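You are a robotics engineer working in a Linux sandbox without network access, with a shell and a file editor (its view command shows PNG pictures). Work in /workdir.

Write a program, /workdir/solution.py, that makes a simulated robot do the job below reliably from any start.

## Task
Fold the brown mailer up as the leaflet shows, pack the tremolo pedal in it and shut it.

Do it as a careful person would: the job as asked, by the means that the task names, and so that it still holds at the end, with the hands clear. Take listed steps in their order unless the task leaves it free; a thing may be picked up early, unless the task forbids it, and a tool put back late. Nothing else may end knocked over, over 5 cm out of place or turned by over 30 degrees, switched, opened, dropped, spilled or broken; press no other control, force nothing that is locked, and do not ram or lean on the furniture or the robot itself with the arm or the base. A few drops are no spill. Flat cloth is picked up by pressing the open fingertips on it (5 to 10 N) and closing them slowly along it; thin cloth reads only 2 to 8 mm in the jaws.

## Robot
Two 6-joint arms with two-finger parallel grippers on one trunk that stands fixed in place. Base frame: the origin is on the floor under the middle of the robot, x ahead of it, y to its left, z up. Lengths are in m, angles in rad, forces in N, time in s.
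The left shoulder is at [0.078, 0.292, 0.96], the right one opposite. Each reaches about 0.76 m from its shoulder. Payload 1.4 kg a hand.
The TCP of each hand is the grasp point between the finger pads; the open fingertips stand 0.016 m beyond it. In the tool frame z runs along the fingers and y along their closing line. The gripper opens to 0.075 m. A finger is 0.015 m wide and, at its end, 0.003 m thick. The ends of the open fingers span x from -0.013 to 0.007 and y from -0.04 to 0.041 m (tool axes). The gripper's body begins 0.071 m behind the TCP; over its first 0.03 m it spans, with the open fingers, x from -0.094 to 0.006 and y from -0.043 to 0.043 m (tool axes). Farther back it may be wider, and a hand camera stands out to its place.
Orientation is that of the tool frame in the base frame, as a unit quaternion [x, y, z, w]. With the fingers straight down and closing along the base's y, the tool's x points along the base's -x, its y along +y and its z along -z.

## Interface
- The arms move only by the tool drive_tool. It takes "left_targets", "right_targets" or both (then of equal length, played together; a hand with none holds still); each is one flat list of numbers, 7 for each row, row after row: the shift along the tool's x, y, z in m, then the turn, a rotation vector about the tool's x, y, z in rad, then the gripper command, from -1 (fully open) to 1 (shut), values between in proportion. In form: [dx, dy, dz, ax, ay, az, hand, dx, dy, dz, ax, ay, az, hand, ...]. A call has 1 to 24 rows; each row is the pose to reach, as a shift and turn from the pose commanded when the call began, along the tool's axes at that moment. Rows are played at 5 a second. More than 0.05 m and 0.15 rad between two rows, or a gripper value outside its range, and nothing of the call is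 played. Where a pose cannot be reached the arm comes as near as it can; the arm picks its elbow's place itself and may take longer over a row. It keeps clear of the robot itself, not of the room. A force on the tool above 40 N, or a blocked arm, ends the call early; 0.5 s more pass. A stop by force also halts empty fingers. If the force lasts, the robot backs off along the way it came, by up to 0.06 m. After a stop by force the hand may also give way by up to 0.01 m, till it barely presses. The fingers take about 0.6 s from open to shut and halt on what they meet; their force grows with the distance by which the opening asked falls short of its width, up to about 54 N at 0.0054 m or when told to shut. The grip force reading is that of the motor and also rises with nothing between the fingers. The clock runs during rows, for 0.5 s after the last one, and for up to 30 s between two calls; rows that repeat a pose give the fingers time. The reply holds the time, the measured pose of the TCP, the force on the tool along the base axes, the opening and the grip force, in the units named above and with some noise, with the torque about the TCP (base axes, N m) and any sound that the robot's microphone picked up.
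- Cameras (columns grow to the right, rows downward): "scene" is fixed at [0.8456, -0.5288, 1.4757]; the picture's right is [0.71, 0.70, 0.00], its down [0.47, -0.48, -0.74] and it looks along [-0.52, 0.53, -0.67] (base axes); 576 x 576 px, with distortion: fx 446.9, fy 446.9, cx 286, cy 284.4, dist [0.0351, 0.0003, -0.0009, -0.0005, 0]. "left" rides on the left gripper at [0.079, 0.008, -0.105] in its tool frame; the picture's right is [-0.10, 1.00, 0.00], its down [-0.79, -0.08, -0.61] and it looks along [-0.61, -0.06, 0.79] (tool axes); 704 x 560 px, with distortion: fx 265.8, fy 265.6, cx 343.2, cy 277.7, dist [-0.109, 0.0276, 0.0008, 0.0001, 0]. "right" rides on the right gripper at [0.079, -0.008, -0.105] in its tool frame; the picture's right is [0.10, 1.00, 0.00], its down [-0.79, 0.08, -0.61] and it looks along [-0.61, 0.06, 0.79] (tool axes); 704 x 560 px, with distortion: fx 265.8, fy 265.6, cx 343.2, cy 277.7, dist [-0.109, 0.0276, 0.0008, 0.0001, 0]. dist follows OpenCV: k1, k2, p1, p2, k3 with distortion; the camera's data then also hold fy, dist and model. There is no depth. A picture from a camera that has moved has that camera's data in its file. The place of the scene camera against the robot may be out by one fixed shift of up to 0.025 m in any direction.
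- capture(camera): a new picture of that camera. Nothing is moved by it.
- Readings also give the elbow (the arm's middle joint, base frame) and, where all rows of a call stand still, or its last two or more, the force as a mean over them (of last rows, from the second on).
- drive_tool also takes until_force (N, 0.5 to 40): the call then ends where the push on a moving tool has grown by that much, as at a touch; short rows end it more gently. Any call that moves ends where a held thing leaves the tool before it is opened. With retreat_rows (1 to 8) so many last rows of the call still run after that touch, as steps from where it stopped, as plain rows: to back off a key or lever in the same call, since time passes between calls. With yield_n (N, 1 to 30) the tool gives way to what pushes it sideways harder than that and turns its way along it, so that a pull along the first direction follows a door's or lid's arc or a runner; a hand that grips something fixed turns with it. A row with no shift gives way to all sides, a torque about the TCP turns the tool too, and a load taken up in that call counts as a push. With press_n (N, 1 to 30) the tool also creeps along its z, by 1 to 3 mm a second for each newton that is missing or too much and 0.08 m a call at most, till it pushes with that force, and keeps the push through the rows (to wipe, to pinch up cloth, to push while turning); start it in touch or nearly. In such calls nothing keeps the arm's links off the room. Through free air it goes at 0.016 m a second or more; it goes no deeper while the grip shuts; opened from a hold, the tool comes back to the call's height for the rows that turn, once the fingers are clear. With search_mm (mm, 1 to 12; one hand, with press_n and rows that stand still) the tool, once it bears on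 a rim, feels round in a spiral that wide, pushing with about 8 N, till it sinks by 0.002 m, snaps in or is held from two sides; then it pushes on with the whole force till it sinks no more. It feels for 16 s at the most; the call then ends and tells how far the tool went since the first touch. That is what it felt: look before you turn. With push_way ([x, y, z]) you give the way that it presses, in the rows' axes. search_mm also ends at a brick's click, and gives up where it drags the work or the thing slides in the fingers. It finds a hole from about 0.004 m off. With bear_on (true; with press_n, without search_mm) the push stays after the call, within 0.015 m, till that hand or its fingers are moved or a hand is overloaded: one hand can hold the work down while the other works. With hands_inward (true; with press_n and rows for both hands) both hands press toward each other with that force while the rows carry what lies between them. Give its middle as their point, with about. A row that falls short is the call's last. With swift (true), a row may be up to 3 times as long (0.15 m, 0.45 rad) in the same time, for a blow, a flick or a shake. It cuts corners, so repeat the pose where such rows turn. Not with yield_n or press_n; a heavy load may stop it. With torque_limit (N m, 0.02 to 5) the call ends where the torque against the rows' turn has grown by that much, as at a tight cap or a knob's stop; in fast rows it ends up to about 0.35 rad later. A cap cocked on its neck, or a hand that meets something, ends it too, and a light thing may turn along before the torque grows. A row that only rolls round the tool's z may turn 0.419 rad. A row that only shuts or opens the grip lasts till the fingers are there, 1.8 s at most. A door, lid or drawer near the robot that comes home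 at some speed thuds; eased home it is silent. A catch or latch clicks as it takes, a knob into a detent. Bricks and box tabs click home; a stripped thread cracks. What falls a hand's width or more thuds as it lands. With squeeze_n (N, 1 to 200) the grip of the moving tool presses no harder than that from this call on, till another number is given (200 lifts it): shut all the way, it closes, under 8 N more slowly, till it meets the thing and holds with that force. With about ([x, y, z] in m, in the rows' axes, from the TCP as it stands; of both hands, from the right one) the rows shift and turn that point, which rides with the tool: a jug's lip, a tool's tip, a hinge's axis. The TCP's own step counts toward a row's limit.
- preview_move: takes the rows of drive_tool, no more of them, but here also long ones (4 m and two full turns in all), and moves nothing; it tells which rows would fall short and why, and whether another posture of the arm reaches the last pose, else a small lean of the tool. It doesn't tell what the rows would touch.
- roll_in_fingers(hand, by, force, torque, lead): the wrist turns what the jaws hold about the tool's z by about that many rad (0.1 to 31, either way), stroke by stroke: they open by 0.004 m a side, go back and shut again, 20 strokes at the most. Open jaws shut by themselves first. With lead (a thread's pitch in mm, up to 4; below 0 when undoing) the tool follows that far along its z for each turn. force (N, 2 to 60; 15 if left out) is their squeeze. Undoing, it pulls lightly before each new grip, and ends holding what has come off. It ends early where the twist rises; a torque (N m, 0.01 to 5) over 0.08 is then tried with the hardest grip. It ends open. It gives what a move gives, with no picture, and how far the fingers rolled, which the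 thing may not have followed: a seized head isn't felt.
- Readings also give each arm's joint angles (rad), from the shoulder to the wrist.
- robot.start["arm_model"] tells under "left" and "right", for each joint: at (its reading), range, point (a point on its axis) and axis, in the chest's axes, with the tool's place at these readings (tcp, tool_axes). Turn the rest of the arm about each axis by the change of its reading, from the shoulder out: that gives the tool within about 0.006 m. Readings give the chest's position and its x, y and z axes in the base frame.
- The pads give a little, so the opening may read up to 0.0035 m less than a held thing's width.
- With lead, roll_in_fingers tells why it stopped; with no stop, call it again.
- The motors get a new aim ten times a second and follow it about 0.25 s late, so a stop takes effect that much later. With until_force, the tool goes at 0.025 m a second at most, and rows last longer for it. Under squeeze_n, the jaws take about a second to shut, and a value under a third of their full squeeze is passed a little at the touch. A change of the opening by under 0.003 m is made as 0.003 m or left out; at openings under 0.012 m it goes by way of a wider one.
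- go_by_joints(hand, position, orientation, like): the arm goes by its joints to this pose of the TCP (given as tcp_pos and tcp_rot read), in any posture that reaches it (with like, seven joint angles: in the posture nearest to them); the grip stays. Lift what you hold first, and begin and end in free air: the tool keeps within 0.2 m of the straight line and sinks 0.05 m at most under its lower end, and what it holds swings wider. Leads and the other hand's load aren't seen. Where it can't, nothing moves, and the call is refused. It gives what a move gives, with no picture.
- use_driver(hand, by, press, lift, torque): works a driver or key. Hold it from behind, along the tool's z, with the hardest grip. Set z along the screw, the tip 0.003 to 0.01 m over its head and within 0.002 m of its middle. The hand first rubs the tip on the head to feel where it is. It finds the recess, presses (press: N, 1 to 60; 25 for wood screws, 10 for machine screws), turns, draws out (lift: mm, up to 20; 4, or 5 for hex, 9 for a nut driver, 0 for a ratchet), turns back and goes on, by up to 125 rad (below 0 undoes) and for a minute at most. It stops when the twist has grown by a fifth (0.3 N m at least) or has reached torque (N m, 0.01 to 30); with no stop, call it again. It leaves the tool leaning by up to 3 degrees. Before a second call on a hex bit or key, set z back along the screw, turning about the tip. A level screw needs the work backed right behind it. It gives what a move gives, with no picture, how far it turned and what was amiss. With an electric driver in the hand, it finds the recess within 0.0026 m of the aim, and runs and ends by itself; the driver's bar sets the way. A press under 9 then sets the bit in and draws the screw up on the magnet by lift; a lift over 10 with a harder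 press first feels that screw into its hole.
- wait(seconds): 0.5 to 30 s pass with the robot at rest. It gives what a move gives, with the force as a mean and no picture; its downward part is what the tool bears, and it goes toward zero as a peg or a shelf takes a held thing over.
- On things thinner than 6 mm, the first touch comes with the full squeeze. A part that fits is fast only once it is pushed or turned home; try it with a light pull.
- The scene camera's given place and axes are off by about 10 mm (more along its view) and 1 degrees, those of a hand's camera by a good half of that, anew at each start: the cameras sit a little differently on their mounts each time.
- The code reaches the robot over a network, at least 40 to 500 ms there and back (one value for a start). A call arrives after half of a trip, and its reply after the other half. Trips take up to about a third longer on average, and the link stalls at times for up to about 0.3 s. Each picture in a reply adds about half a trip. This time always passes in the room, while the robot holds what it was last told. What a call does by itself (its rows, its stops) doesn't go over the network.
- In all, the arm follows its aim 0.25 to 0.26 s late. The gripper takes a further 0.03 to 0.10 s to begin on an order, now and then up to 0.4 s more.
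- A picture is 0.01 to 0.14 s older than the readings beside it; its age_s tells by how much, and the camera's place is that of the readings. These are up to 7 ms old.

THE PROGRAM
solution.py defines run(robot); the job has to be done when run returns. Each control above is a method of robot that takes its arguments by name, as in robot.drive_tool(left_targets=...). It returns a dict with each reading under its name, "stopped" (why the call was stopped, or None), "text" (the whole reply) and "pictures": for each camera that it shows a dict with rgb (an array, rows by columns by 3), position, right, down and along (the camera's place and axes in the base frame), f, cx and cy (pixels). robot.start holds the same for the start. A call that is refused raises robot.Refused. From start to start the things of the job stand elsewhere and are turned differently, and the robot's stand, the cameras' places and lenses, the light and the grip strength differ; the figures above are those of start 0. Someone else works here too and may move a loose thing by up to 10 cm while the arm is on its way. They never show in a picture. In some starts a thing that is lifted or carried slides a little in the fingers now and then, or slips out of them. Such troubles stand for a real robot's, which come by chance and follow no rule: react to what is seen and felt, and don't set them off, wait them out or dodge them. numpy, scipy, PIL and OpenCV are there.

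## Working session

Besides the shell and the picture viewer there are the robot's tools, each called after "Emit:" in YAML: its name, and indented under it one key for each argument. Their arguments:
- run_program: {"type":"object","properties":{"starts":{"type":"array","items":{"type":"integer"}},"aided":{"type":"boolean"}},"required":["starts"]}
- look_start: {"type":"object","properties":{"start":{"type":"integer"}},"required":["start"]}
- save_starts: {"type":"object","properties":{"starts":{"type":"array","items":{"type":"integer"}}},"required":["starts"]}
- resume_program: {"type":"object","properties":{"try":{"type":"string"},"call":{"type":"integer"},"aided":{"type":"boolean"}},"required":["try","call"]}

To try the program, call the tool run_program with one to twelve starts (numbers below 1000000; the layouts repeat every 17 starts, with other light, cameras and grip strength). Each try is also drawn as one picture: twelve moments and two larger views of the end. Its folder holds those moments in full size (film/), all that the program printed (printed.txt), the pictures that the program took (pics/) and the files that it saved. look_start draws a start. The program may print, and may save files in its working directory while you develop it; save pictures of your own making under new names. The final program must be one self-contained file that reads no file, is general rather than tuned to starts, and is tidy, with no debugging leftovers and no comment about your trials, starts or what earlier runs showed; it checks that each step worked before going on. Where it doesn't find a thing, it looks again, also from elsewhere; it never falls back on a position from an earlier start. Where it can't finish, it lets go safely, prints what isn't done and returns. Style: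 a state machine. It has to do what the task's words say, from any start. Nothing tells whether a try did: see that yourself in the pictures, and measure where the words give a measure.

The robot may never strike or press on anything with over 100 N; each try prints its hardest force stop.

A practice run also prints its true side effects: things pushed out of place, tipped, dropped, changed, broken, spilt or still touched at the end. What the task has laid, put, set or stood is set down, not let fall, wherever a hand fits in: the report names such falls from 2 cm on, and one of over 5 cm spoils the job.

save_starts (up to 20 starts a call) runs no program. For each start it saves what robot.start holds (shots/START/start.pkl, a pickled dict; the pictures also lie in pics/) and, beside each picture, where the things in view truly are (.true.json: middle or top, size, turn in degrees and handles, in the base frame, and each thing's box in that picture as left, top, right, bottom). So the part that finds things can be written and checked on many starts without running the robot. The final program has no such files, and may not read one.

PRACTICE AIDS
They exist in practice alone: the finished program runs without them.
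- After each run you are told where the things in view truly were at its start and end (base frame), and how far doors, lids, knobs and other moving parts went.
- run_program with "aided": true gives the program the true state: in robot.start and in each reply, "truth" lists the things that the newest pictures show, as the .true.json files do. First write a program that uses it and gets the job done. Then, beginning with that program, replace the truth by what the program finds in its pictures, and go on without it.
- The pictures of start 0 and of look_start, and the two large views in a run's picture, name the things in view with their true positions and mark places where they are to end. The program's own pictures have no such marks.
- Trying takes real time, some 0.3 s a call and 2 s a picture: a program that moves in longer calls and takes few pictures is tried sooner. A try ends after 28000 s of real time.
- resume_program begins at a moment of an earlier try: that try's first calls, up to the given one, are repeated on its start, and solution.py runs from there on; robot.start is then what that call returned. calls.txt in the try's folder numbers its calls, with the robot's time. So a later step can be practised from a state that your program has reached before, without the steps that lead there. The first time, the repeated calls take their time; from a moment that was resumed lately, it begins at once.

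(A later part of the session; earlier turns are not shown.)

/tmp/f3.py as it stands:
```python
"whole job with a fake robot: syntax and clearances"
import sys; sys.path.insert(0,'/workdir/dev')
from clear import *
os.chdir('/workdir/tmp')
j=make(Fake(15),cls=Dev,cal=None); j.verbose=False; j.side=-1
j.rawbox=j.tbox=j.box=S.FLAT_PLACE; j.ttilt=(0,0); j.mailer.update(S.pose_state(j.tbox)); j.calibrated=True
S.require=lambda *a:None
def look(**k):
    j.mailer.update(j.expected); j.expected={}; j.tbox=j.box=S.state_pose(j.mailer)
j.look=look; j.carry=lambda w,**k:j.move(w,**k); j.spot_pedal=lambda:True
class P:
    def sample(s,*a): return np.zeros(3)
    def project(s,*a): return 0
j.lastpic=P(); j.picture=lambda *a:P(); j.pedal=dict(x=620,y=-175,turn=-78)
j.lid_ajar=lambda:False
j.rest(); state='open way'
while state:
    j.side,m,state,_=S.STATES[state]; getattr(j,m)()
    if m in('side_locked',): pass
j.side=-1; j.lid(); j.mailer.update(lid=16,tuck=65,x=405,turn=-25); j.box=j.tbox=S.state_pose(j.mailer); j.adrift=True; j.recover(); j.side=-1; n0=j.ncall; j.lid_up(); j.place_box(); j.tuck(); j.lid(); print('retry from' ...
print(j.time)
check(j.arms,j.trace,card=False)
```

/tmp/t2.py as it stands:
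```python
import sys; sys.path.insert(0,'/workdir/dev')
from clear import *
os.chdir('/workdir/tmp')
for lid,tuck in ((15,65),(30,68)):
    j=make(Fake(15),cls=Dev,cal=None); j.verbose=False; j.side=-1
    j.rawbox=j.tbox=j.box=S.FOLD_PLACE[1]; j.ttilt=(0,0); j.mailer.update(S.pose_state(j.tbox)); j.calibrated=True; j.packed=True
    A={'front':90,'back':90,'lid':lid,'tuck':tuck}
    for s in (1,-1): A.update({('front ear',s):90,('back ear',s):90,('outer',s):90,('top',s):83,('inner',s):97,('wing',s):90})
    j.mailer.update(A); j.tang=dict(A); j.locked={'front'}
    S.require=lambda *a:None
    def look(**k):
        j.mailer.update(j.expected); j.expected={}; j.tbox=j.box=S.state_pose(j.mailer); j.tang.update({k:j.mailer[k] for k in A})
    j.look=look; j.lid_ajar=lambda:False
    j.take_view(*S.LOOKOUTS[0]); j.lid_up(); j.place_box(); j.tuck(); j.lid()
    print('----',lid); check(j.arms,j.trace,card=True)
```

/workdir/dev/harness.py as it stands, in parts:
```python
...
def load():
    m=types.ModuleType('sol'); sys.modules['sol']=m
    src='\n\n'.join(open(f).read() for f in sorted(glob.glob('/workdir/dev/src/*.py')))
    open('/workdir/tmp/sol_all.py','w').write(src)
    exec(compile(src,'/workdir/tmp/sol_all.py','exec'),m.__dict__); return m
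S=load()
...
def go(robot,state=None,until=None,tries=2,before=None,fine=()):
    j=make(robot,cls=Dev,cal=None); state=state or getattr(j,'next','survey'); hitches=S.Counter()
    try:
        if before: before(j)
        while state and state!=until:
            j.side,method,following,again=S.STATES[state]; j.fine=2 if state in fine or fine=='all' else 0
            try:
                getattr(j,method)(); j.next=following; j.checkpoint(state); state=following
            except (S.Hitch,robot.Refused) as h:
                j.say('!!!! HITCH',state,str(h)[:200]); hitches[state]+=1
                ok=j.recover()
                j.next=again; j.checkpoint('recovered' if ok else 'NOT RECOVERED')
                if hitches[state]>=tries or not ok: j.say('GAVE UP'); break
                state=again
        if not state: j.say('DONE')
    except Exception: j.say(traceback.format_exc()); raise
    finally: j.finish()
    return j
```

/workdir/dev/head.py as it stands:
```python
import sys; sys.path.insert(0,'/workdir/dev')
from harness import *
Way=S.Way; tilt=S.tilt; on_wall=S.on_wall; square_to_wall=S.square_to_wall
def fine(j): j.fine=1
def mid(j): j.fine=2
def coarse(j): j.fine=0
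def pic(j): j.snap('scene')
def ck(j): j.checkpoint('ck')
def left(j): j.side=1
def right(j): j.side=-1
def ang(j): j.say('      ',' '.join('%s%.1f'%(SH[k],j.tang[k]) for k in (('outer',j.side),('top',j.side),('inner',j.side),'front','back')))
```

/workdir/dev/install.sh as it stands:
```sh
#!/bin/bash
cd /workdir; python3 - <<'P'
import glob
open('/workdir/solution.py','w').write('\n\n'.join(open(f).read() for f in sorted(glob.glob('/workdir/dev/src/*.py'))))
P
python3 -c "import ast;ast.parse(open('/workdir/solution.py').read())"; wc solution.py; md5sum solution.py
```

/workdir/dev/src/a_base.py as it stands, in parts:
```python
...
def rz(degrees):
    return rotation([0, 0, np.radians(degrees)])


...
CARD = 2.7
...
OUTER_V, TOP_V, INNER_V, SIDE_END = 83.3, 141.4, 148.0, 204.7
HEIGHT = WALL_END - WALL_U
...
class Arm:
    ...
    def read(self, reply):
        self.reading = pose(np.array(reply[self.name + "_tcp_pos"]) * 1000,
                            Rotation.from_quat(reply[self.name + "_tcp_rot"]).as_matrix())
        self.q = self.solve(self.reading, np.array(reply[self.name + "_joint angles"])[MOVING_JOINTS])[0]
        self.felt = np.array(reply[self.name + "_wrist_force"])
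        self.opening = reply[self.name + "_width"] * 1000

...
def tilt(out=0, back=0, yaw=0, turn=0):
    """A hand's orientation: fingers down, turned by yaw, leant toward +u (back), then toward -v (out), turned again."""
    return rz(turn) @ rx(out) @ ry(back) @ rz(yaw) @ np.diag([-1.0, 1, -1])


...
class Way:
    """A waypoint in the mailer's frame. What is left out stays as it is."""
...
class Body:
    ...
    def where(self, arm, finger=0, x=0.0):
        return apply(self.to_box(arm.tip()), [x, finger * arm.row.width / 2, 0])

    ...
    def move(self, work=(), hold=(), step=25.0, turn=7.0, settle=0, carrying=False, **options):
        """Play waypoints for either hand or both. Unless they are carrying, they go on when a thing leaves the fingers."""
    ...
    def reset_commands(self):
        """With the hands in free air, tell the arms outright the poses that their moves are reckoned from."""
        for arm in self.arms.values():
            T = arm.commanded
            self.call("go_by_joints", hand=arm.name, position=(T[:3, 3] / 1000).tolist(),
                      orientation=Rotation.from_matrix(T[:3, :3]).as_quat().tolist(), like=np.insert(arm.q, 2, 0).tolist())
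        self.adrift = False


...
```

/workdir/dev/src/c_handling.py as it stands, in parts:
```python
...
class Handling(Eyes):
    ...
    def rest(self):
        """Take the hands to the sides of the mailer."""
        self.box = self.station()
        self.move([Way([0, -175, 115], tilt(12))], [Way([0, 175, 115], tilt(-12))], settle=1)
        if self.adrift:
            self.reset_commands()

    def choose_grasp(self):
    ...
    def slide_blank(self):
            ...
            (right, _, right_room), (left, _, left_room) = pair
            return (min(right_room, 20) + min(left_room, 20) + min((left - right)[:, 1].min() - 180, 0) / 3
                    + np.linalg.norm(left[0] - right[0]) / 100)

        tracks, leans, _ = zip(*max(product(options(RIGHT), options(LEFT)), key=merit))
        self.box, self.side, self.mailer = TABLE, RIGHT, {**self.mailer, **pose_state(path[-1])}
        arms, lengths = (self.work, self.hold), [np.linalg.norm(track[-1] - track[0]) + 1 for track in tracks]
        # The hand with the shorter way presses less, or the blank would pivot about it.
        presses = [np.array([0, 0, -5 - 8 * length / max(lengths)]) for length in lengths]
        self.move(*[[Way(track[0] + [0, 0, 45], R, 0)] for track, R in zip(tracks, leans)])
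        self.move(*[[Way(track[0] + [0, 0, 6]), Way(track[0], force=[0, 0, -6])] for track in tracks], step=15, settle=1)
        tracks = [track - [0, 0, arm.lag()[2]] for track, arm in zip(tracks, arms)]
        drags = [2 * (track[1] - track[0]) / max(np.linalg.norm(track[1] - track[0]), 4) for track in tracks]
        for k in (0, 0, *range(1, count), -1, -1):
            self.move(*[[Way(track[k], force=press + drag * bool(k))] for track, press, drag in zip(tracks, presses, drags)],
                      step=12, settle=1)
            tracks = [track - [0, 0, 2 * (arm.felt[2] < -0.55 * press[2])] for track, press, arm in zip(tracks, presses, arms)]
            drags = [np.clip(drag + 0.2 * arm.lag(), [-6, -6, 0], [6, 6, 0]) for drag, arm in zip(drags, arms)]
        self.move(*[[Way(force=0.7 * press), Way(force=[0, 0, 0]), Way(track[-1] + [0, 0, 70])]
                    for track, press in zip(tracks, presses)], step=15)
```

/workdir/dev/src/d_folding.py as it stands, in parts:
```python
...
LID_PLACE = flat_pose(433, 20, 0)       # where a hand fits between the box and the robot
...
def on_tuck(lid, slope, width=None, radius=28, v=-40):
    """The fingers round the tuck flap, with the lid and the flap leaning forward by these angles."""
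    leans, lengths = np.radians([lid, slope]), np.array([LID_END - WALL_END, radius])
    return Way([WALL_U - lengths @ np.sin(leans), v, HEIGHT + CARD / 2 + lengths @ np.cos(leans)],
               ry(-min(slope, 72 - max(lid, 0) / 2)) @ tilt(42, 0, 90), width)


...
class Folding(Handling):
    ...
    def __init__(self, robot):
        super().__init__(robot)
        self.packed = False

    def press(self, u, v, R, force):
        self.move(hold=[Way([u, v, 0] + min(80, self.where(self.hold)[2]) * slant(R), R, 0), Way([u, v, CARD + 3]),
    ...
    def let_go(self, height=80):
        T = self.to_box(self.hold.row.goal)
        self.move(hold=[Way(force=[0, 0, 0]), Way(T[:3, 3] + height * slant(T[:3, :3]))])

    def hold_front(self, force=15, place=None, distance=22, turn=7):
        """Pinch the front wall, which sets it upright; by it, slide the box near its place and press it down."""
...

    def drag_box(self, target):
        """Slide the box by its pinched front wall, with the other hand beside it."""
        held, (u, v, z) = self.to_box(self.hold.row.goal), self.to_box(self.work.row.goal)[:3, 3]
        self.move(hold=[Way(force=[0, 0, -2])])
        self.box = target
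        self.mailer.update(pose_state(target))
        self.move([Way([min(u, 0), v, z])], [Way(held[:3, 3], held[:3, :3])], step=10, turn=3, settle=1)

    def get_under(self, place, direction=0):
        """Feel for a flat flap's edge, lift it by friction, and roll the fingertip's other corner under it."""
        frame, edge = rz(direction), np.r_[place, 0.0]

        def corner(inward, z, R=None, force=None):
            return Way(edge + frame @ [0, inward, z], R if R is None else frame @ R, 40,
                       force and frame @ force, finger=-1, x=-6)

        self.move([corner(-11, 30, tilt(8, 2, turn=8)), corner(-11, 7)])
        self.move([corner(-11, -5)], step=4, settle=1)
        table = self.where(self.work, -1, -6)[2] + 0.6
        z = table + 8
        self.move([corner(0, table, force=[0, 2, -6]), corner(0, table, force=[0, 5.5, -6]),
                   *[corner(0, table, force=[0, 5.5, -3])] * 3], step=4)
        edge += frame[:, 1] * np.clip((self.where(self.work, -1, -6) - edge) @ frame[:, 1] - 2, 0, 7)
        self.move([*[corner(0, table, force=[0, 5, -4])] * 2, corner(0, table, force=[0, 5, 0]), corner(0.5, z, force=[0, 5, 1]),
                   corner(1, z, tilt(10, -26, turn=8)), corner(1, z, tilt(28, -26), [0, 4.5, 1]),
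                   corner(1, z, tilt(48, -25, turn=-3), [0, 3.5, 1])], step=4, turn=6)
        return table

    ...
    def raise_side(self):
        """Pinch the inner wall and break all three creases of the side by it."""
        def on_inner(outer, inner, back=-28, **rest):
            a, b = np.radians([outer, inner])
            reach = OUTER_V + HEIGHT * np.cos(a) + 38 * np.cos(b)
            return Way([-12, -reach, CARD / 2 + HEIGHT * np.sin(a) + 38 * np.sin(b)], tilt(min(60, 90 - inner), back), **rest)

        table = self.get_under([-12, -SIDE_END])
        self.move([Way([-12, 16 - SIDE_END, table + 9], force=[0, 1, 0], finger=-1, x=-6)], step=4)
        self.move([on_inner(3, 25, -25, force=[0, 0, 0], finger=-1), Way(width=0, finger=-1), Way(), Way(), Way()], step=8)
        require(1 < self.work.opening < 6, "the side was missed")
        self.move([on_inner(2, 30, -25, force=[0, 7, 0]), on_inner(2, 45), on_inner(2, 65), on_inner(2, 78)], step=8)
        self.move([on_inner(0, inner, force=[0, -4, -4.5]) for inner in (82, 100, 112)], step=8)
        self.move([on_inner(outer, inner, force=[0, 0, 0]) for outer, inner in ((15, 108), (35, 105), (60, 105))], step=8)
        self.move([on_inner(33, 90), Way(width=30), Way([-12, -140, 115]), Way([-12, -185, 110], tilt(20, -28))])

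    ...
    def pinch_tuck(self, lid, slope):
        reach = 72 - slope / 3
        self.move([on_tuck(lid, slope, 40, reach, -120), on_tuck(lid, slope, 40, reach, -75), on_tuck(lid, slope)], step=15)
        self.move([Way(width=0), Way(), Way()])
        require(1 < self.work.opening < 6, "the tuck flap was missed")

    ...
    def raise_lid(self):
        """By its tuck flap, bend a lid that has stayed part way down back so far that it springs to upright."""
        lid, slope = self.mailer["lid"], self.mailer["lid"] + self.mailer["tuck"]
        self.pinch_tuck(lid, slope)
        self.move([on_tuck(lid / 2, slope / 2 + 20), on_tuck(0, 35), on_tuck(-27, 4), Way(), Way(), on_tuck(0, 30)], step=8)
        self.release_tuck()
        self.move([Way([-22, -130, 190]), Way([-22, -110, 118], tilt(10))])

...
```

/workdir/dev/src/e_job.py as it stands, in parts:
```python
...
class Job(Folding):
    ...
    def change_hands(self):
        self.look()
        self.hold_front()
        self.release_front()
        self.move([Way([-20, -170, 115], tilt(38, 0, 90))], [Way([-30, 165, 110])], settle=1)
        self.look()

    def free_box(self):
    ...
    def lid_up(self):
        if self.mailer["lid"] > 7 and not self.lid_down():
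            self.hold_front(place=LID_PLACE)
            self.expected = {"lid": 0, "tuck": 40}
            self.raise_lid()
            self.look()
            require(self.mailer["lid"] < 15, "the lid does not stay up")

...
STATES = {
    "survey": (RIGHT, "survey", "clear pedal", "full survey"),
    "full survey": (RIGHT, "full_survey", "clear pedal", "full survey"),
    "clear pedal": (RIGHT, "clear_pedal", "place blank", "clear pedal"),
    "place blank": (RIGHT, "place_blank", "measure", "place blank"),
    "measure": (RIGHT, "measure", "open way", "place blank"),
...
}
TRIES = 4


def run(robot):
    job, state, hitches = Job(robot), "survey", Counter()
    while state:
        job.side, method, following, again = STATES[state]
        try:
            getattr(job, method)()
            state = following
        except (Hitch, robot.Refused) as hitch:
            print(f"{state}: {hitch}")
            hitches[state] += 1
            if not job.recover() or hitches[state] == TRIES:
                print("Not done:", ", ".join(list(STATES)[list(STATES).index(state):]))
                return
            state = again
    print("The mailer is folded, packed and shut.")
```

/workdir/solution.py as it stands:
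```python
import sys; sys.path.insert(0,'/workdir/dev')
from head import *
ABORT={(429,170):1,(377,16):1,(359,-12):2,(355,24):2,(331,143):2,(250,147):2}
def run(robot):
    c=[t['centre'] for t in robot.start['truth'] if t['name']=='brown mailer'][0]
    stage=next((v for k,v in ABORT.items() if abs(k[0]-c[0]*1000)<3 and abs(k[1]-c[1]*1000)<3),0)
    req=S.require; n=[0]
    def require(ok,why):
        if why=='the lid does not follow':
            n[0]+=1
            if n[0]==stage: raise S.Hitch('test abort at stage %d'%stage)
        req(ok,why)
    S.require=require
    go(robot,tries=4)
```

```bash
cd /workdir; cat runs/09[78]_*/log.txt runs/101_*/log.txt | grep -A1 "left the tool" | grep -v "left the tool\|^--" | sed 's/^[0-9]* //' | cut -d: -f1 | sort | uniq -c | sort -rn | head; for d in runs/101_*; do echo -n "${d: -3} "; sed -n '/== change hands/,/== left side locked/p' $d/log.txt | grep -c "seat_side" | tr '\n' ' '; sed -n '/== right ears/,/== right side locked/p' $d/log.txt | grep -c "seat_side" | tr '\n' ' '; grep "== left side up\|== right side up" $d/log.txt | head -2 | grep -o " [lr][ti][0-9]\+" | tr '\n' ' '; echo; done
```

```text
     43 close_lid
     40 roll_side
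      9 lift_front
      3 seat_side
      2 pinch_tuck
      2 carry
      1 draw_out
      1   !! heard
101 7 7  rt48  ri4  lt48  rt84  ri95 
103 7 7  rt48  ri3  rt83  ri96  lt46  li7 
105 7 7  rt47  lt47  rt80  ri99 
106 92 7  rt35  ri21  lt34  li29  rt81  ri98 
107 12 13  ri3  rt47  ri98  rt82  lt35  li23 
108 8 8  rt42  ri10  lt36  li21  rt84  ri96 
111 8 8  rt49  lt36  li21  ri96  rt83 
116 12 8  rt48  lt47  rt82  ri97 
121 12 7  rt49  lt36  li20  rt82  ri97 
127 8 8  ri10  rt43  lt35  ri98  li23  rt82 
131 0 0 
146 21 7  rt47  ri5  lt47  rt84  li5  ri96 
```

```bash
cd /workdir/dev; cp -r src src_old9; cat > /tmp/e103.py <<'E'
def sub(f,a,b):
    f='/workdir/dev/src/'+f; s=open(f).read(); assert s.count(a)==1,(f,a,s.count(a)); open(f,'w').write(s.replace(a,b))
sub('a_base.py','''        """With the hands in free air, tell the arms outright the poses that their moves are reckoned from."""
        for arm in self.arms.values():
''','''        """After a stop, and with the hands in free air, tell the arms outright the poses that moves are reckoned from."""
        for arm in self.arms.values() if self.adrift else ():
''')
sub('c_handling.py','''        if self.adrift:
            self.reset_commands()
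''','''        self.reset_commands()
''')
sub('e_job.py','''[Way([-30, 165, 110])], settle=1)
''','''[Way([-30, 165, 110])], settle=1)
        self.reset_commands()
''')
sub('c_handling.py','-5 - 8 * length','-5 - 7 * length')
sub('c_handling.py','''            tracks = [track - [0, 0, 2 * (arm.felt[2] < -0.55 * press[2])] for track, press, arm in zip(tracks, presses, arms)]
''','''            tracks = [track + [0, 0, 1.5 * (arm.felt[2] > 6 - press[2]) - 2 * (arm.felt[2] < -0.55 * press[2])]
                      for track, press, arm in zip(tracks, presses, arms)]
''')
sub('d_folding.py','''        self.packed = False
''','''        self.packed = False
        self.failures = 0       # of the present step
''')
sub('d_folding.py','''        """Feel for a flat flap's edge, lift it by friction, and roll the fingertip's other corner under it."""
        frame, edge = rz(direction), np.r_[place, 0.0]

        def corner(inward, z, R=None, force=None):
            return Way(edge + frame @ [0, inward, z], R if R is None else frame @ R, 40,
                       force and frame @ force, finger=-1, x=-6)

        self.move([corner(-11, 30, tilt(8, 2, turn=8)), corner(-11, 7)])
        self.move([corner(-11, -5)], step=4, settle=1)
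        table = self.where(self.work, -1, -6)[2] + 0.6
        z = table + 8
''','''        """Feel for a flat flap's edge, lift it by friction, and roll the fingertip's other corner under it.

        After a failure the finger leans more, pushes harder and lifts higher.
        """
        frame, edge, more = rz(direction), np.r_[place, 0.0], min(self.failures, 2)
        lean = 8 + 4 * more

        def corner(inward, z, R=None, force=None):
            return Way(edge + frame @ [0, inward, z], R if R is None else frame @ R, 40,
                       force and frame @ force * (1 + 0.2 * more), finger=-1, x=-6)

        self.move([corner(-11, 30, tilt(lean, 2, turn=8)), corner(-11, 7)])
        self.move([corner(-11, -5)], step=4, settle=1)
        table = self.where(self.work, -1, -6)[2] + 0.6
        z = table + 8 + 3 * more
''')
sub('d_folding.py','''corner(1, z, tilt(10, -26, turn=8))''','''corner(1, z, tilt(lean + 2, -26, turn=8))''')
sub('d_folding.py','''        table = self.get_under([-12, -SIDE_END])
''','''        table = self.get_under([-21 if self.failures % 2 else -12, -SIDE_END])
''')
sub('d_folding.py','''    def drag_box(self, target):''','''    def hold_side(self):
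        """Press the box down by the front corner of its side wall, where a sunken lid is not in the way."""
        p = np.array([-37, 78, HEIGHT + CARD])
        self.move(hold=[Way(p + [0, 50, 40], tilt(-52, 0, -90), 0, x=6)])
        self.move(hold=[Way(p + [0, 0, 8], x=6), Way(p, force=[0, 0, -12], x=6)], step=12)

    def drag_box(self, target):''')
sub('d_folding.py','''        reach = 72 - slope / 3
        self.move([on_tuck(lid, slope, 40, reach, -120), on_tuck(lid, slope, 40, reach, -75), on_tuck(lid, slope)], step=15)
        self.move([Way(width=0), Way(), Way()])
''','''        self.move([*(on_tuck(lid, slope, 40 + slope / 4, 72 - slope / 3, v) for v in (-120, -75)), on_tuck(lid, slope)], step=15)
        self.move([Way(width=0), Way(), Way(), Way()])
''')
sub('e_job.py','''            self.hold_front(place=LID_PLACE)
            self.expected = {"lid": 0, "tuck": 40}
            self.raise_lid()
            self.look()
''','''            self.hold_side()
            self.expected = {"lid": 0, "tuck": 50}
            self.raise_lid()
            self.let_go(40)
            self.look()
''')
sub('e_job.py','''        job.side, method, following, again = STATES[state]
''','''        job.side, method, following, again = STATES[state]
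        job.failures = hitches[state]
''')
sub('e_job.py','TRIES = 4','TRIES = 5')
f='/workdir/dev/harness.py'; s=open(f).read()
s=s.replace("j.side,method,following,again=S.STATES[state];","j.side,method,following,again=S.STATES[state]; j.failures=hitches[state];"); open(f,'w').write(s)
E
python3 /tmp/e103.py; cd /workdir; python3 /tmp/t2.py | cut -c1-200 &
sed 's/^j.rest(); state=/j.failures=3\nj.rest(); state=/' /tmp/f3.py > /tmp/f4.py; python3 /tmp/f4.py | cut -c1-200 | tail -30; wait; sed -n '/def get_under/,/return table/p' dev/src/d_folding.py
```

```text
---- 15
5 pinch_tuck r elbow 11
19 fold_tuck L.plate R.f11 11
25 close_lid cmd L.plate R.f11 8
26 close_lid cmd L.plate R.f10 13
---- 30
5 pinch_tuck r elbow 10
20 fold_tuck L.plate R.f11 11
26 close_lid cmd L.plate R.f11 8
27 close_lid cmd L.plate R.f10 13
retry from 240
747.4000000000002
5 get_under l.plate leaflet -4; l.f11 leaflet -3
6 get_under l.f11 leaflet -2; l.plate leaflet -4
7 get_under l.f11 leaflet -1; l.plate leaflet -3
9 lift_wing l.f11 leaflet -2; l.plate leaflet -4
15 start_back l.plate leaflet -11; l.m5 leaflet -12
16 start_back l.m5 leaflet -9; l.plate leaflet -11
17 raise_back l.plate leaflet -7
20 raise_back l.plate leaflet -7; l.m5 leaflet -16
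121 fold_ear l.plate leaflet -2; l.m5 leaflet -8
122 fold_ear l.plate leaflet -0; l.m5 leaflet -5
213 fold_tuck L.plate R.f11 11
219 close_lid cmd L.plate R.f11 8
220 close_lid cmd L.plate R.f10 13
241 hold_side l j6 -1; cmd l j6 1
242 hold_side l j6 1; cmd l j6 1
248 let_go l j6 3; cmd l j6 3
249 hold_front l j6 8
257 fold_tuck L.plate R.f11 11
263 close_lid cmd L.plate R.f11 8
264 close_lid cmd L.plate R.f10 13
    def get_under(self, place, direction=0):
        """Feel for a flat flap's edge, lift it by friction, and roll the fingertip's other corner under it.

        After a failure the finger leans more, pushes harder and lifts higher.
        """
        frame, edge, more = rz(direction), np.r_[place, 0.0], min(self.failures, 2)
        lean = 8 + 4 * more

        def corner(inward, z, R=None, force=None):
            return Way(edge + frame @ [0, inward, z], R if R is None else frame @ R, 40,
                       force and frame @ force * (1 + 0.2 * more), finger=-1, x=-6)

        self.move([corner(-11, 30, tilt(lean, 2, turn=8)), corner(-11, 7)])
        self.move([corner(-11, -5)], step=4, settle=1)
        table = self.where(self.work, -1, -6)[2] + 0.6
        z = table + 8 + 3 * more
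        self.move([corner(0, table, force=[0, 2, -6]), corner(0, table, force=[0, 5.5, -6]),
                   *[corner(0, table, force=[0, 5.5, -3])] * 3], step=4)
        edge += frame[:, 1] * np.clip((self.where(self.work, -1, -6) - edge) @ frame[:, 1] - 2, 0, 7)
        self.move([*[corner(0, table, force=[0, 5, -4])] * 2, corner(0, table, force=[0, 5, 0]), corner(0.5, z, force=[0, 5, 1]),
                   corner(1, z, tilt(lean + 2, -26, turn=8)), corner(1, z, tilt(28, -26), [0, 4.5, 1]),
                   corner(1, z, tilt(48, -25, turn=-3), [0, 3.5, 1])], step=4, turn=6)
        return table
```

```bash
cd /workdir/dev; cat > /tmp/e104.py <<'E'
def sub(f,a,b):
    f='/workdir/dev/src/'+f; s=open(f).read(); assert s.count(a)==1,(f,a,s.count(a)); open(f,'w').write(s.replace(a,b))
sub('e_job.py','require(self.mailer["lid"] < 15, "the lid does not stay up")','require(self.mailer["lid"] < 12, "the lid does not stay up")')
sub('e_job.py','''def run(robot):
''','''def steps_from(state):
    return [state, *steps_from(STATES[state][2])] if state else []


def run(robot):
''')
sub('e_job.py','", ".join(list(STATES)[list(STATES).index(state):])','", ".join(steps_from(state))')
E
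python3 /tmp/e104.py; ./install.sh; cd /workdir; cp solution.py tmp/solution_102.py; python3 -m pyflakes solution.py 2>&1 | head; awk 'length>130' solution.py | wc -l; grep -n "#" solution.py | grep -v "# -----" | cut -c1-150 | tail -32; python3 -c "
import solution as s; print(s.steps_from('pack pedal'))"; sed -n '/def place_box/,$p' solution.py
```

```text
 1644  9818 81941 solution.py
869a9b8332aa132161c58002595ec3be  solution.py
python3.13: No module named pyflakes
1
92:    parent: object      # key of the panel that it hangs on
93:    hinge: tuple        # a point of its crease, in the flat blank
94:    axis: tuple         # the axis about which it folds
146:TIP = pose([1, 0, 16])      # midway between the fingertips, in the tool frame
148:COMPLIANCE = 1e-3 / np.array([240, 300, 250, 15, 13.5, 10])      # of the joints, rad per N mm
152:          [(-40, 11, -20), (10, 11, -20), (15, 23, -55), (-90, 23, -55), (-90, 20, -46)])      # x, thickness, z
157:    commanded: np.ndarray   # the pose that the arm is told
158:    goal: np.ndarray        # the pose that the fingertips are to take by it
160:    force: np.ndarray       # what they are to exert
161:    contact: np.ndarray     # and where, in their own frame
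286:    p: object = None        # where the working point of the fingers goes
289:    force: object = None    # what the fingers are to exert there
290:    finger: int = 0         # the working point is on the tip of this finger (along the tool's y), 0: between them
291:    x: float = 0.0          # and this far along the tip
303:        self.adrift = False     # whether a stop has left the commanded poses uncertain
428:CARD_WARMTH, PEDAL_WARMTH = 0.47, 0.75       # log(red / blue) over that of the table
436:        self.play = np.repeat([play[0], np.radians(play[1])], 3)        # how far the camera may be off
613:    places: list            # of the cameras
614:    covariance: np.ndarray  # of the free parts of the state, then of those places
615:    hits: int               # points of the silhouette that lie on an edge
616:    share: float            # their share among those that could be told
657:FLAT_PLACE = flat_pose(390, 55, 9)     # where both hands reach all parts of the flat blank
689:        self.locked = set()     # creases that can't move any more
690:        self.expected = {}      # the angles of those that have been worked on since the last look, if all went well
851:GRIP = np.array([0, 0, 19])     # of the fingertips, in the pedal's frame
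871:        self.taken_from = None      # the pedal's frame and the hand's lean in it, while it is held
962:        # The hand with the shorter way presses less, or the blank would pivot about it.
980:FOLD_PLACE = {RIGHT: flat_pose(400, 78, 8), LEFT: flat_pose(420, 20, 0)}    # where each side is best reached
981:LID_PLACE = flat_pose(433, 20, 0)       # where a hand fits between the box and the robot
1035:        self.failures = 0       # of the present step
1594:# Each state: the side that works in it, its method, the state that follows it, and the one after a hitch.
['pack pedal', 'left wing', 'free box again', 'right wing', 'place box', 'tuck', 'lid']
    def place_box(self):
        if not self.lid_down():
            self.hold_front(place=LID_PLACE, distance=7, turn=4)

    def lid_up(self):
        if self.mailer["lid"] > 7 and not self.lid_down():
            self.hold_side()
            self.expected = {"lid": 0, "tuck": 50}
            self.raise_lid()
            self.let_go(40)
            self.look()
            require(self.mailer["lid"] < 12, "the lid does not stay up")

    def tuck(self):
        if self.mailer["tuck"] < 25:
            self.expected = {"tuck": 40}
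            self.bend_tuck()
            self.mailer["tuck"] = 40

    def lid(self):
        if self.lid_down():
            self.expected = {"lid": 90, "tuck": 90}
            self.press_lid()
        else:
            self.expected = {"lid": 90, "tuck": 90}
            self.fold_tuck()
            self.close_lid()
        self.rest()
        self.look()
        require(self.lid_down() and not self.lid_ajar(), "the lid did not stay shut")
        self.rest()

    def lid_down(self):
        """Whether the lid is most of the way down, with its tuck flap inside the front wall."""
        return self.mailer["lid"] > 62 and self.mailer["lid"] + self.mailer["tuck"] > 157

    def withdraw(self):
        """Set down what is held, and draw both hands out of the mailer."""
        held, self.taken_from = self.taken_from, None
        if held and self.arms[RIGHT].opening > 38:
            self.side = RIGHT
            self.put_pedal(*held)
        self.box = self.station()
        for self.side in sorted((LEFT, RIGHT), key=lambda side: self.arms[side].row.force[2], reverse=True):
            for along_fingers in (True, False):
                with suppress(Hitch):
                    self.draw_out(along_fingers)
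                    break
        self.rest()

    def draw_out(self, along_fingers):
        """Let go with the working hand, back it off along its fingers or else upward, and take it to the side."""
        T = self.to_box(self.work.row.goal)
        way = -T[:3, 2] if along_fingers else np.array([0, -0.4, 1])
        u, v, z = T[:3, 3] + np.clip(90 - T[2, 3], 0, 60) * way
        self.move([Way(force=[0, 0, 0])], squeeze_n=200)
        width = max(self.work.row.width, (self.work.opening + 19) * (1 < self.work.opening < 36))
        aside = [np.clip(u, -60 if along_fingers else 0, 100), min(v, -175), max(z, 115)]
        self.move([Way(width=width), Way(), Way([u, v, z]), Way(aside, None if along_fingers else tilt(12))], step=15)

    def recover(self):
        """Get the hands clear and see how the mailer stands; tells whether that worked."""
        for _ in range(3):
            with suppress(Hitch, self.robot.Refused):
                self.withdraw()
                if self.calibrated:
                    self.look_around()
                return True
        return False


# Each state: the side that works in it, its method, the state that follows it, and the one after a hitch.
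STATES = {
    "survey": (RIGHT, "survey", "clear pedal", "full survey"),
    "full survey": (RIGHT, "full_survey", "clear pedal", "full survey"),
    "clear pedal": (RIGHT, "clear_pedal", "place blank", "clear pedal"),
    "place blank": (RIGHT, "place_blank", "measure", "place blank"),
    "measure": (RIGHT, "measure", "open way", "place blank"),
    "open way": (LEFT, "open_way", "back wall", "place blank"),
    "back wall": (LEFT, "back_wall", "start front wall", "open way"),
    "start front wall": (RIGHT, "start_front_wall", "front wall", "start front wall"),
    "front wall": (RIGHT, "front_wall", "right ears", "start front wall"),
    "right ears": (RIGHT, "ears", "right side up", "right ears"),
    "right side up": (RIGHT, "side_up", "right side locked", "right side up"),
    "right side locked": (RIGHT, "side_locked", "change hands", "right side up"),
    "change hands": (RIGHT, "change_hands", "left ears", "change hands"),
    "left ears": (LEFT, "ears", "left side up", "left ears"),
    "left side up": (LEFT, "side_up", "left side locked", "left side up"),
    "left side locked": (LEFT, "side_locked", "free box", "left side up"),
    "free box": (LEFT, "free_box", "pack pedal", "free box"),
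    "pack pedal": (RIGHT, "pack_pedal", "left wing", "pack pedal"),
    "left wing": (LEFT, "wing", "free box again", "left wing"),
    "free box again": (LEFT, "free_box", "right wing", "free box again"),
    "right wing": (RIGHT, "wing", "place box", "right wing"),
    "lid up": (RIGHT, "lid_up", "place box", "lid up"),
    "place box": (RIGHT, "place_box", "tuck", "place box"),
    "tuck": (RIGHT, "tuck", "lid", "place box"),
    "lid": (RIGHT, "lid", None, "lid up"),
}
TRIES = 5


def steps_from(state):
    return [state, *steps_from(STATES[state][2])] if state else []


def run(robot):
    job, state, hitches = Job(robot), "survey", Counter()
    while state:
        job.side, method, following, again = STATES[state]
        job.failures = hitches[state]
        try:
            getattr(job, method)()
            state = following
        except (Hitch, robot.Refused) as hitch:
            print(f"{state}: {hitch}")
            hitches[state] += 1
            if not job.recover() or hitches[state] == TRIES:
                print("Not done:", ", ".join(steps_from(state)))
                return
            state = again
    print("The mailer is folded, packed and shut.")
```

```bash
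cd /workdir; md5sum solution.py tmp/solution_102.py; wc -l solution.py; python -c "import ast;ast.parse(open('solution.py').read())"
```

```text
869a9b8332aa132161c58002595ec3be  solution.py
869a9b8332aa132161c58002595ec3be  tmp/solution_102.py
1644 solution.py
```

Emit:
run_program:
  starts: [131,106,132,133,134,135,136,137,138,139,140,141]

```text
start 131: the program ran to its end; ended at 941 s after 432 calls; force stops 0; side effects: none; picture: runs/102_start131/film.png
truly, at the start (base frame, m): brown mailer middle [0.301, 0.073, 0.741], turned -9.0 degrees; tremolo pedal middle [0.565, -0.128, 0.756], turned 162.0 degrees; brown mailer inside top [0.301, 0.077, 0.743], turned -9.0 degrees; brown mailer back wall middle [0.313, 0.148, 0.741], turned to -0.0 degrees (shut 90.0, open 0.0); brown mailer lid middle [0.325, 0.221, 0.741], turned to -0.0 degrees (shut 90.0, open 0.0); brown mailer left back ear middle [0.214, 0.162, 0.741], turned to 0.0 degrees (shut 90.0, open 0.0); brown mailer right back ear middle [0.411, 0.13, 0.741], turned to 0.0 degrees (shut 90.0, open 0.0); brown mailer left lid wing middle [0.233, 0.235, 0.741], turned to 0.0 degrees (shut 90.0, open 0.0); brown mailer right lid wing middle [0.416, 0.206, 0.741], turned to 0.0 degrees (shut 90.0, open 0.0); brown mailer left outer wall middle [0.19, 0.091, 0.741], turned to -0.0 degrees (shut 90.0, open 0.0); brown mailer right outer wall middle [0.412, 0.055, 0.741], turned to -0.0 degrees (shut 90.0, open 0.0); brown mailer tuck flap middle [0.336, 0.29, 0.741], turned to -0.0 degrees (shut 90.0, open 0.0); brown mailer front wall middle [0.289, -0.001, 0.741], turned to 0.0 degrees (shut 90.0, open 0.0); brown mailer left wall top middle [0.158, 0.097, 0.741], turned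 to -0.0 degrees (shut 90.0, open 0.0); brown mailer right wall top middle [0.444, 0.05, 0.741], turned to -0.0 degrees (shut 90.0, open 0.0); brown mailer left front ear middle [0.19, 0.016, 0.741], turned to -0.0 degrees (shut 90.0, open 0.0)
truly, at the end (base frame, m): brown mailer middle [0.45, 0.017, 0.741], turned -94.0 degrees; brown mailer left wall top middle [0.455, 0.097, 0.8], turned to 81.6 degrees (shut 90.0, open 0.0); brown mailer right wall top middle [0.444, -0.063, 0.8], turned to 82.2 degrees (shut 90.0, open 0.0); brown mailer left outer wall middle [0.456, 0.1, 0.771], turned to 89.6 degrees (shut 90.0, open 0.0); brown mailer left inner wall middle [0.455, 0.093, 0.772], turned to 97.6 degrees (shut 90.0, open 0.0); brown mailer right outer wall middle [0.444, -0.066, 0.771], turned to 89.6 degrees (shut 90.0, open 0.0); brown mailer left front ear middle [0.429, 0.099, 0.769], turned to 89.4 degrees (shut 90.0, open 0.0); brown mailer right inner wall middle [0.444, -0.059, 0.772], turned to 97.0 degrees (shut 90.0, open 0.0); brown mailer right lid wing middle [0.446, -0.055, 0.777], turned to 90.1 degrees (shut 90.0, open 0.0); brown mailer lid middle [0.45, 0.017, 0.798], turned to 91.2 degrees (shut 90.0, open 0.0); brown mailer tuck flap middle [0.406, 0.02, 0.77], turned to 88.4 degrees (shut 90.0, open 0.0); brown mailer back wall middle [0.496, 0.014, 0.771], turned to 91.2 degrees (shut 90.0, open 0.0); brown mailer front wall middle [0.403, 0.02, 0.77], turned to 89.2 degrees (shut 90.0, open 0.0); mailer leaflet middle [0.582, 0.396, 0.873], turned -25.0 degrees; green mini plug middle [0.726, -0.098, 0.754], turned -45.0 degrees; green mini plug middle [0.751, -0.123, 0.754], turned -45.0 degrees
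truly, parts that move: brown mailer back wall turns from 90 (shut) to 0 (open) degrees: -0 at the start, -0 to 147.8 on the way, 91.2 at the end; brown mailer lid turns from 90 (shut) to 0 (open) degrees: -0 at the start, -7.1 to 91.5 on the way, 91.2 at the end; brown mailer left back ear turns from 90 (shut) to 0 (open) degrees: 0 at the start, -31.6 to 167.7 on the way, 89.4 at the end; brown mailer right back ear turns from 90 (shut) to 0 (open) degrees: 0 at the start, -31.6 to 163.6 on the way, 89.4 at the end; brown mailer left lid wing turns from 90 (shut) to 0 (open) degrees: 0 at the start, -9.2 to 137.5 on the way, 89 at the end; brown mailer right lid wing turns from 90 (shut) to 0 (open) degrees: 0 at the start, -4.1 to 136.8 on the way, 90.1 at the end; brown mailer left outer wall turns from 90 (shut) to 0 (open) degrees: -0 at the start, -0.1 to 90.5 on the way, 89.6 at the end; brown mailer right outer wall turns from 90 (shut) to 0 (open) degrees: -0 at the start, -0.1 to 90.5 on the way, 89.6 at the end
survey: the flat mailer was not seen well enough
The mailer is folded, packed and shut.

start 106: the program ran to its end; ended at 846 s after 389 calls; force stops 2, the hardest at 40 N; side effects: none; picture: runs/102_start106/film.png
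truly, at the start (base frame, m): brown mailer middle [0.359, -0.012, 0.741], turned -40.0 degrees; tremolo pedal middle [0.608, -0.187, 0.756], turned 25.0 degrees; brown mailer inside top [0.361, -0.009, 0.743], turned -40.0 degrees; brown mailer left back ear middle [0.329, 0.108, 0.741], turned to 0.0 degrees (shut 90.0, open 0.0); brown mailer left outer wall middle [0.272, 0.059, 0.741], turned to -0.0 degrees (shut 90.0, open 0.0); brown mailer left wall top middle [0.247, 0.08, 0.741], turned to -0.0 degrees (shut 90.0, open 0.0); brown mailer back wall middle [0.407, 0.046, 0.741], turned to -0.0 degrees (shut 90.0, open 0.0); brown mailer left lid wing middle [0.382, 0.162, 0.741], turned to 0.0 degrees (shut 90.0, open 0.0); brown mailer left inner wall middle [0.223, 0.1, 0.741], turned to -0.0 degrees (shut 90.0, open 0.0); brown mailer lid middle [0.454, 0.103, 0.741], turned to -0.0 degrees (shut 90.0, open 0.0); brown mailer left front ear middle [0.235, -0.006, 0.741], turned to -0.0 degrees (shut 90.0, open 0.0); brown mailer front wall middle [0.311, -0.07, 0.741], turned to 0.0 degrees (shut 90.0, open 0.0); brown mailer right back ear middle [0.483, -0.019, 0.741], turned to 0.0 degrees (shut 90.0, open 0.0); brown mailer tuck flap middle [0.499, 0.157, 0.741], turned to -0.0 degrees (shut 90.0, open 0.0); brown mailer right lid wing middle [0.525, 0.043, 0.741], turned to 0.0 degrees (shut 90.0, open 0.0); brown mailer right outer wall middle [0.445, -0.084, 0.741], turned to -0.0 degrees (shut 90.0, open 0.0)
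truly, at the end (base frame, m): brown mailer left wall top middle [0.453, 0.086, 0.8], turned to 79.9 degrees (shut 90.0, open 0.0); brown mailer right wall top middle [0.441, -0.074, 0.8], turned to 80.9 degrees (shut 90.0, open 0.0); brown mailer left outer wall middle [0.453, 0.09, 0.771], turned to 89.6 degrees (shut 90.0, open 0.0); brown mailer left inner wall middle [0.453, 0.083, 0.773], turned to 99.3 degrees (shut 90.0, open 0.0); brown mailer right outer wall middle [0.44, -0.077, 0.771], turned to 89.6 degrees (shut 90.0, open 0.0); brown mailer left front ear middle [0.426, 0.088, 0.769], turned to 89.4 degrees (shut 90.0, open 0.0); brown mailer right inner wall middle [0.441, -0.07, 0.772], turned to 98.3 degrees (shut 90.0, open 0.0); brown mailer right lid wing middle [0.443, -0.066, 0.777], turned to 90.1 degrees (shut 90.0, open 0.0); brown mailer lid middle [0.447, 0.006, 0.797], turned to 91.3 degrees (shut 90.0, open 0.0); brown mailer back wall middle [0.493, 0.003, 0.771], turned to 91.3 degrees (shut 90.0, open 0.0); brown mailer tuck flap middle [0.403, 0.01, 0.77], turned to 88.2 degrees (shut 90.0, open 0.0); brown mailer front wall middle [0.4, 0.01, 0.77], turned to 89.1 degrees (shut 90.0, open 0.0); mailer leaflet middle [0.547, 0.391, 0.873], turned -34.0 degrees; green mini plug middle [0.761, -0.133, 0.754], turned -45.0 degrees; green mini plug middle [0.786, -0.158, 0.754], turned -45.0 degrees; yellow mini plug middle [0.81, -0.182, 0.754], turned -45.0 degrees
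truly, parts that move: brown mailer left back ear turns from 90 (shut) to 0 (open) degrees: 0 at the start, -38.7 to 167.7 on the way, 89.4 at the end; brown mailer left outer wall turns from 90 (shut) to 0 (open) degrees: -0 at the start, -0.1 to 90.5 on the way, 89.6 at the end; brown mailer left wall top turns from 90 (shut) to 0 (open) degrees: -0 at the start, -0.4 to 98.9 on the way, 79.9 at the end; brown mailer back wall turns from 90 (shut) to 0 (open) degrees: -0 at the start, -0 to 149.4 on the way, 91.3 at the end; brown mailer left lid wing turns from 90 (shut) to 0 (open) degrees: 0 at the start, -10.1 to 137.4 on the way, 89 at the end; brown mailer left inner wall turns from 90 (shut) to 0 (open) degrees: -0 at the start, -0 to 111.9 on the way, 99.3 at the end; brown mailer lid turns from 90 (shut) to 0 (open) degrees: -0 at the start, -7.8 to 91.5 on the way, 91.3 at the end; brown mailer left front ear turns from 90 (shut) to 0 (open) degrees: -0 at the start, -1.8 to 164 on the way, 89.4 at the end
front wall: stopped in row 4 (left hand): the force on the tool passed its limit at 40 N (the readings are from after the stop); the commanded pose is now the measured one
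left ears: stopped in row 15 (right hand): the force on the tool passed its limit at 40 N (the readings are from after the stop); the commanded pose is now the measured one
The mailer is folded, packed and shut.

start 132: the program ran to its end; ended at 737 s after 335 calls; force stops 0; side effects: none; picture: runs/102_start132/film.png
truly, at the start (base frame, m): brown mailer middle [0.337, 0.14, 0.741], turned -62.0 degrees; tremolo pedal middle [0.589, -0.044, 0.756], turned -123.0 degrees; brown mailer inside top [0.34, 0.142, 0.743], turned -62.0 degrees; brown mailer left outer wall middle [0.284, 0.239, 0.741], turned to -0.0 degrees (shut 90.0, open 0.0); brown mailer left front ear middle [0.224, 0.194, 0.741], turned to -0.0 degrees (shut 90.0, open 0.0); brown mailer front wall middle [0.27, 0.105, 0.741], turned to 0.0 degrees (shut 90.0, open 0.0); brown mailer left wall top middle [0.269, 0.268, 0.741], turned to -0.0 degrees (shut 90.0, open 0.0); brown mailer left back ear middle [0.355, 0.263, 0.741], turned to 0.0 degrees (shut 90.0, open 0.0); brown mailer left inner wall middle [0.254, 0.296, 0.741], turned to -0.0 degrees (shut 90.0, open 0.0); brown mailer back wall middle [0.404, 0.176, 0.741], turned to -0.0 degrees (shut 90.0, open 0.0); brown mailer right front ear middle [0.318, 0.017, 0.741], turned to -0.0 degrees (shut 90.0, open 0.0); brown mailer right outer wall middle [0.39, 0.041, 0.741], turned to -0.0 degrees (shut 90.0, open 0.0); brown mailer left lid wing middle [0.425, 0.292, 0.741], turned to 0.0 degrees (shut 90.0, open 0.0); brown mailer lid middle [0.469, 0.21, 0.741], turned to -0.0 degrees (shut 90.0, open 0.0); brown mailer right back ear middle [0.449, 0.087, 0.741], turned to 0.0 degrees (shut 90.0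, open 0.0); brown mailer right wall top middle [0.405, 0.012, 0.741], turned to -0.0 degrees (shut 90.0, open 0.0)
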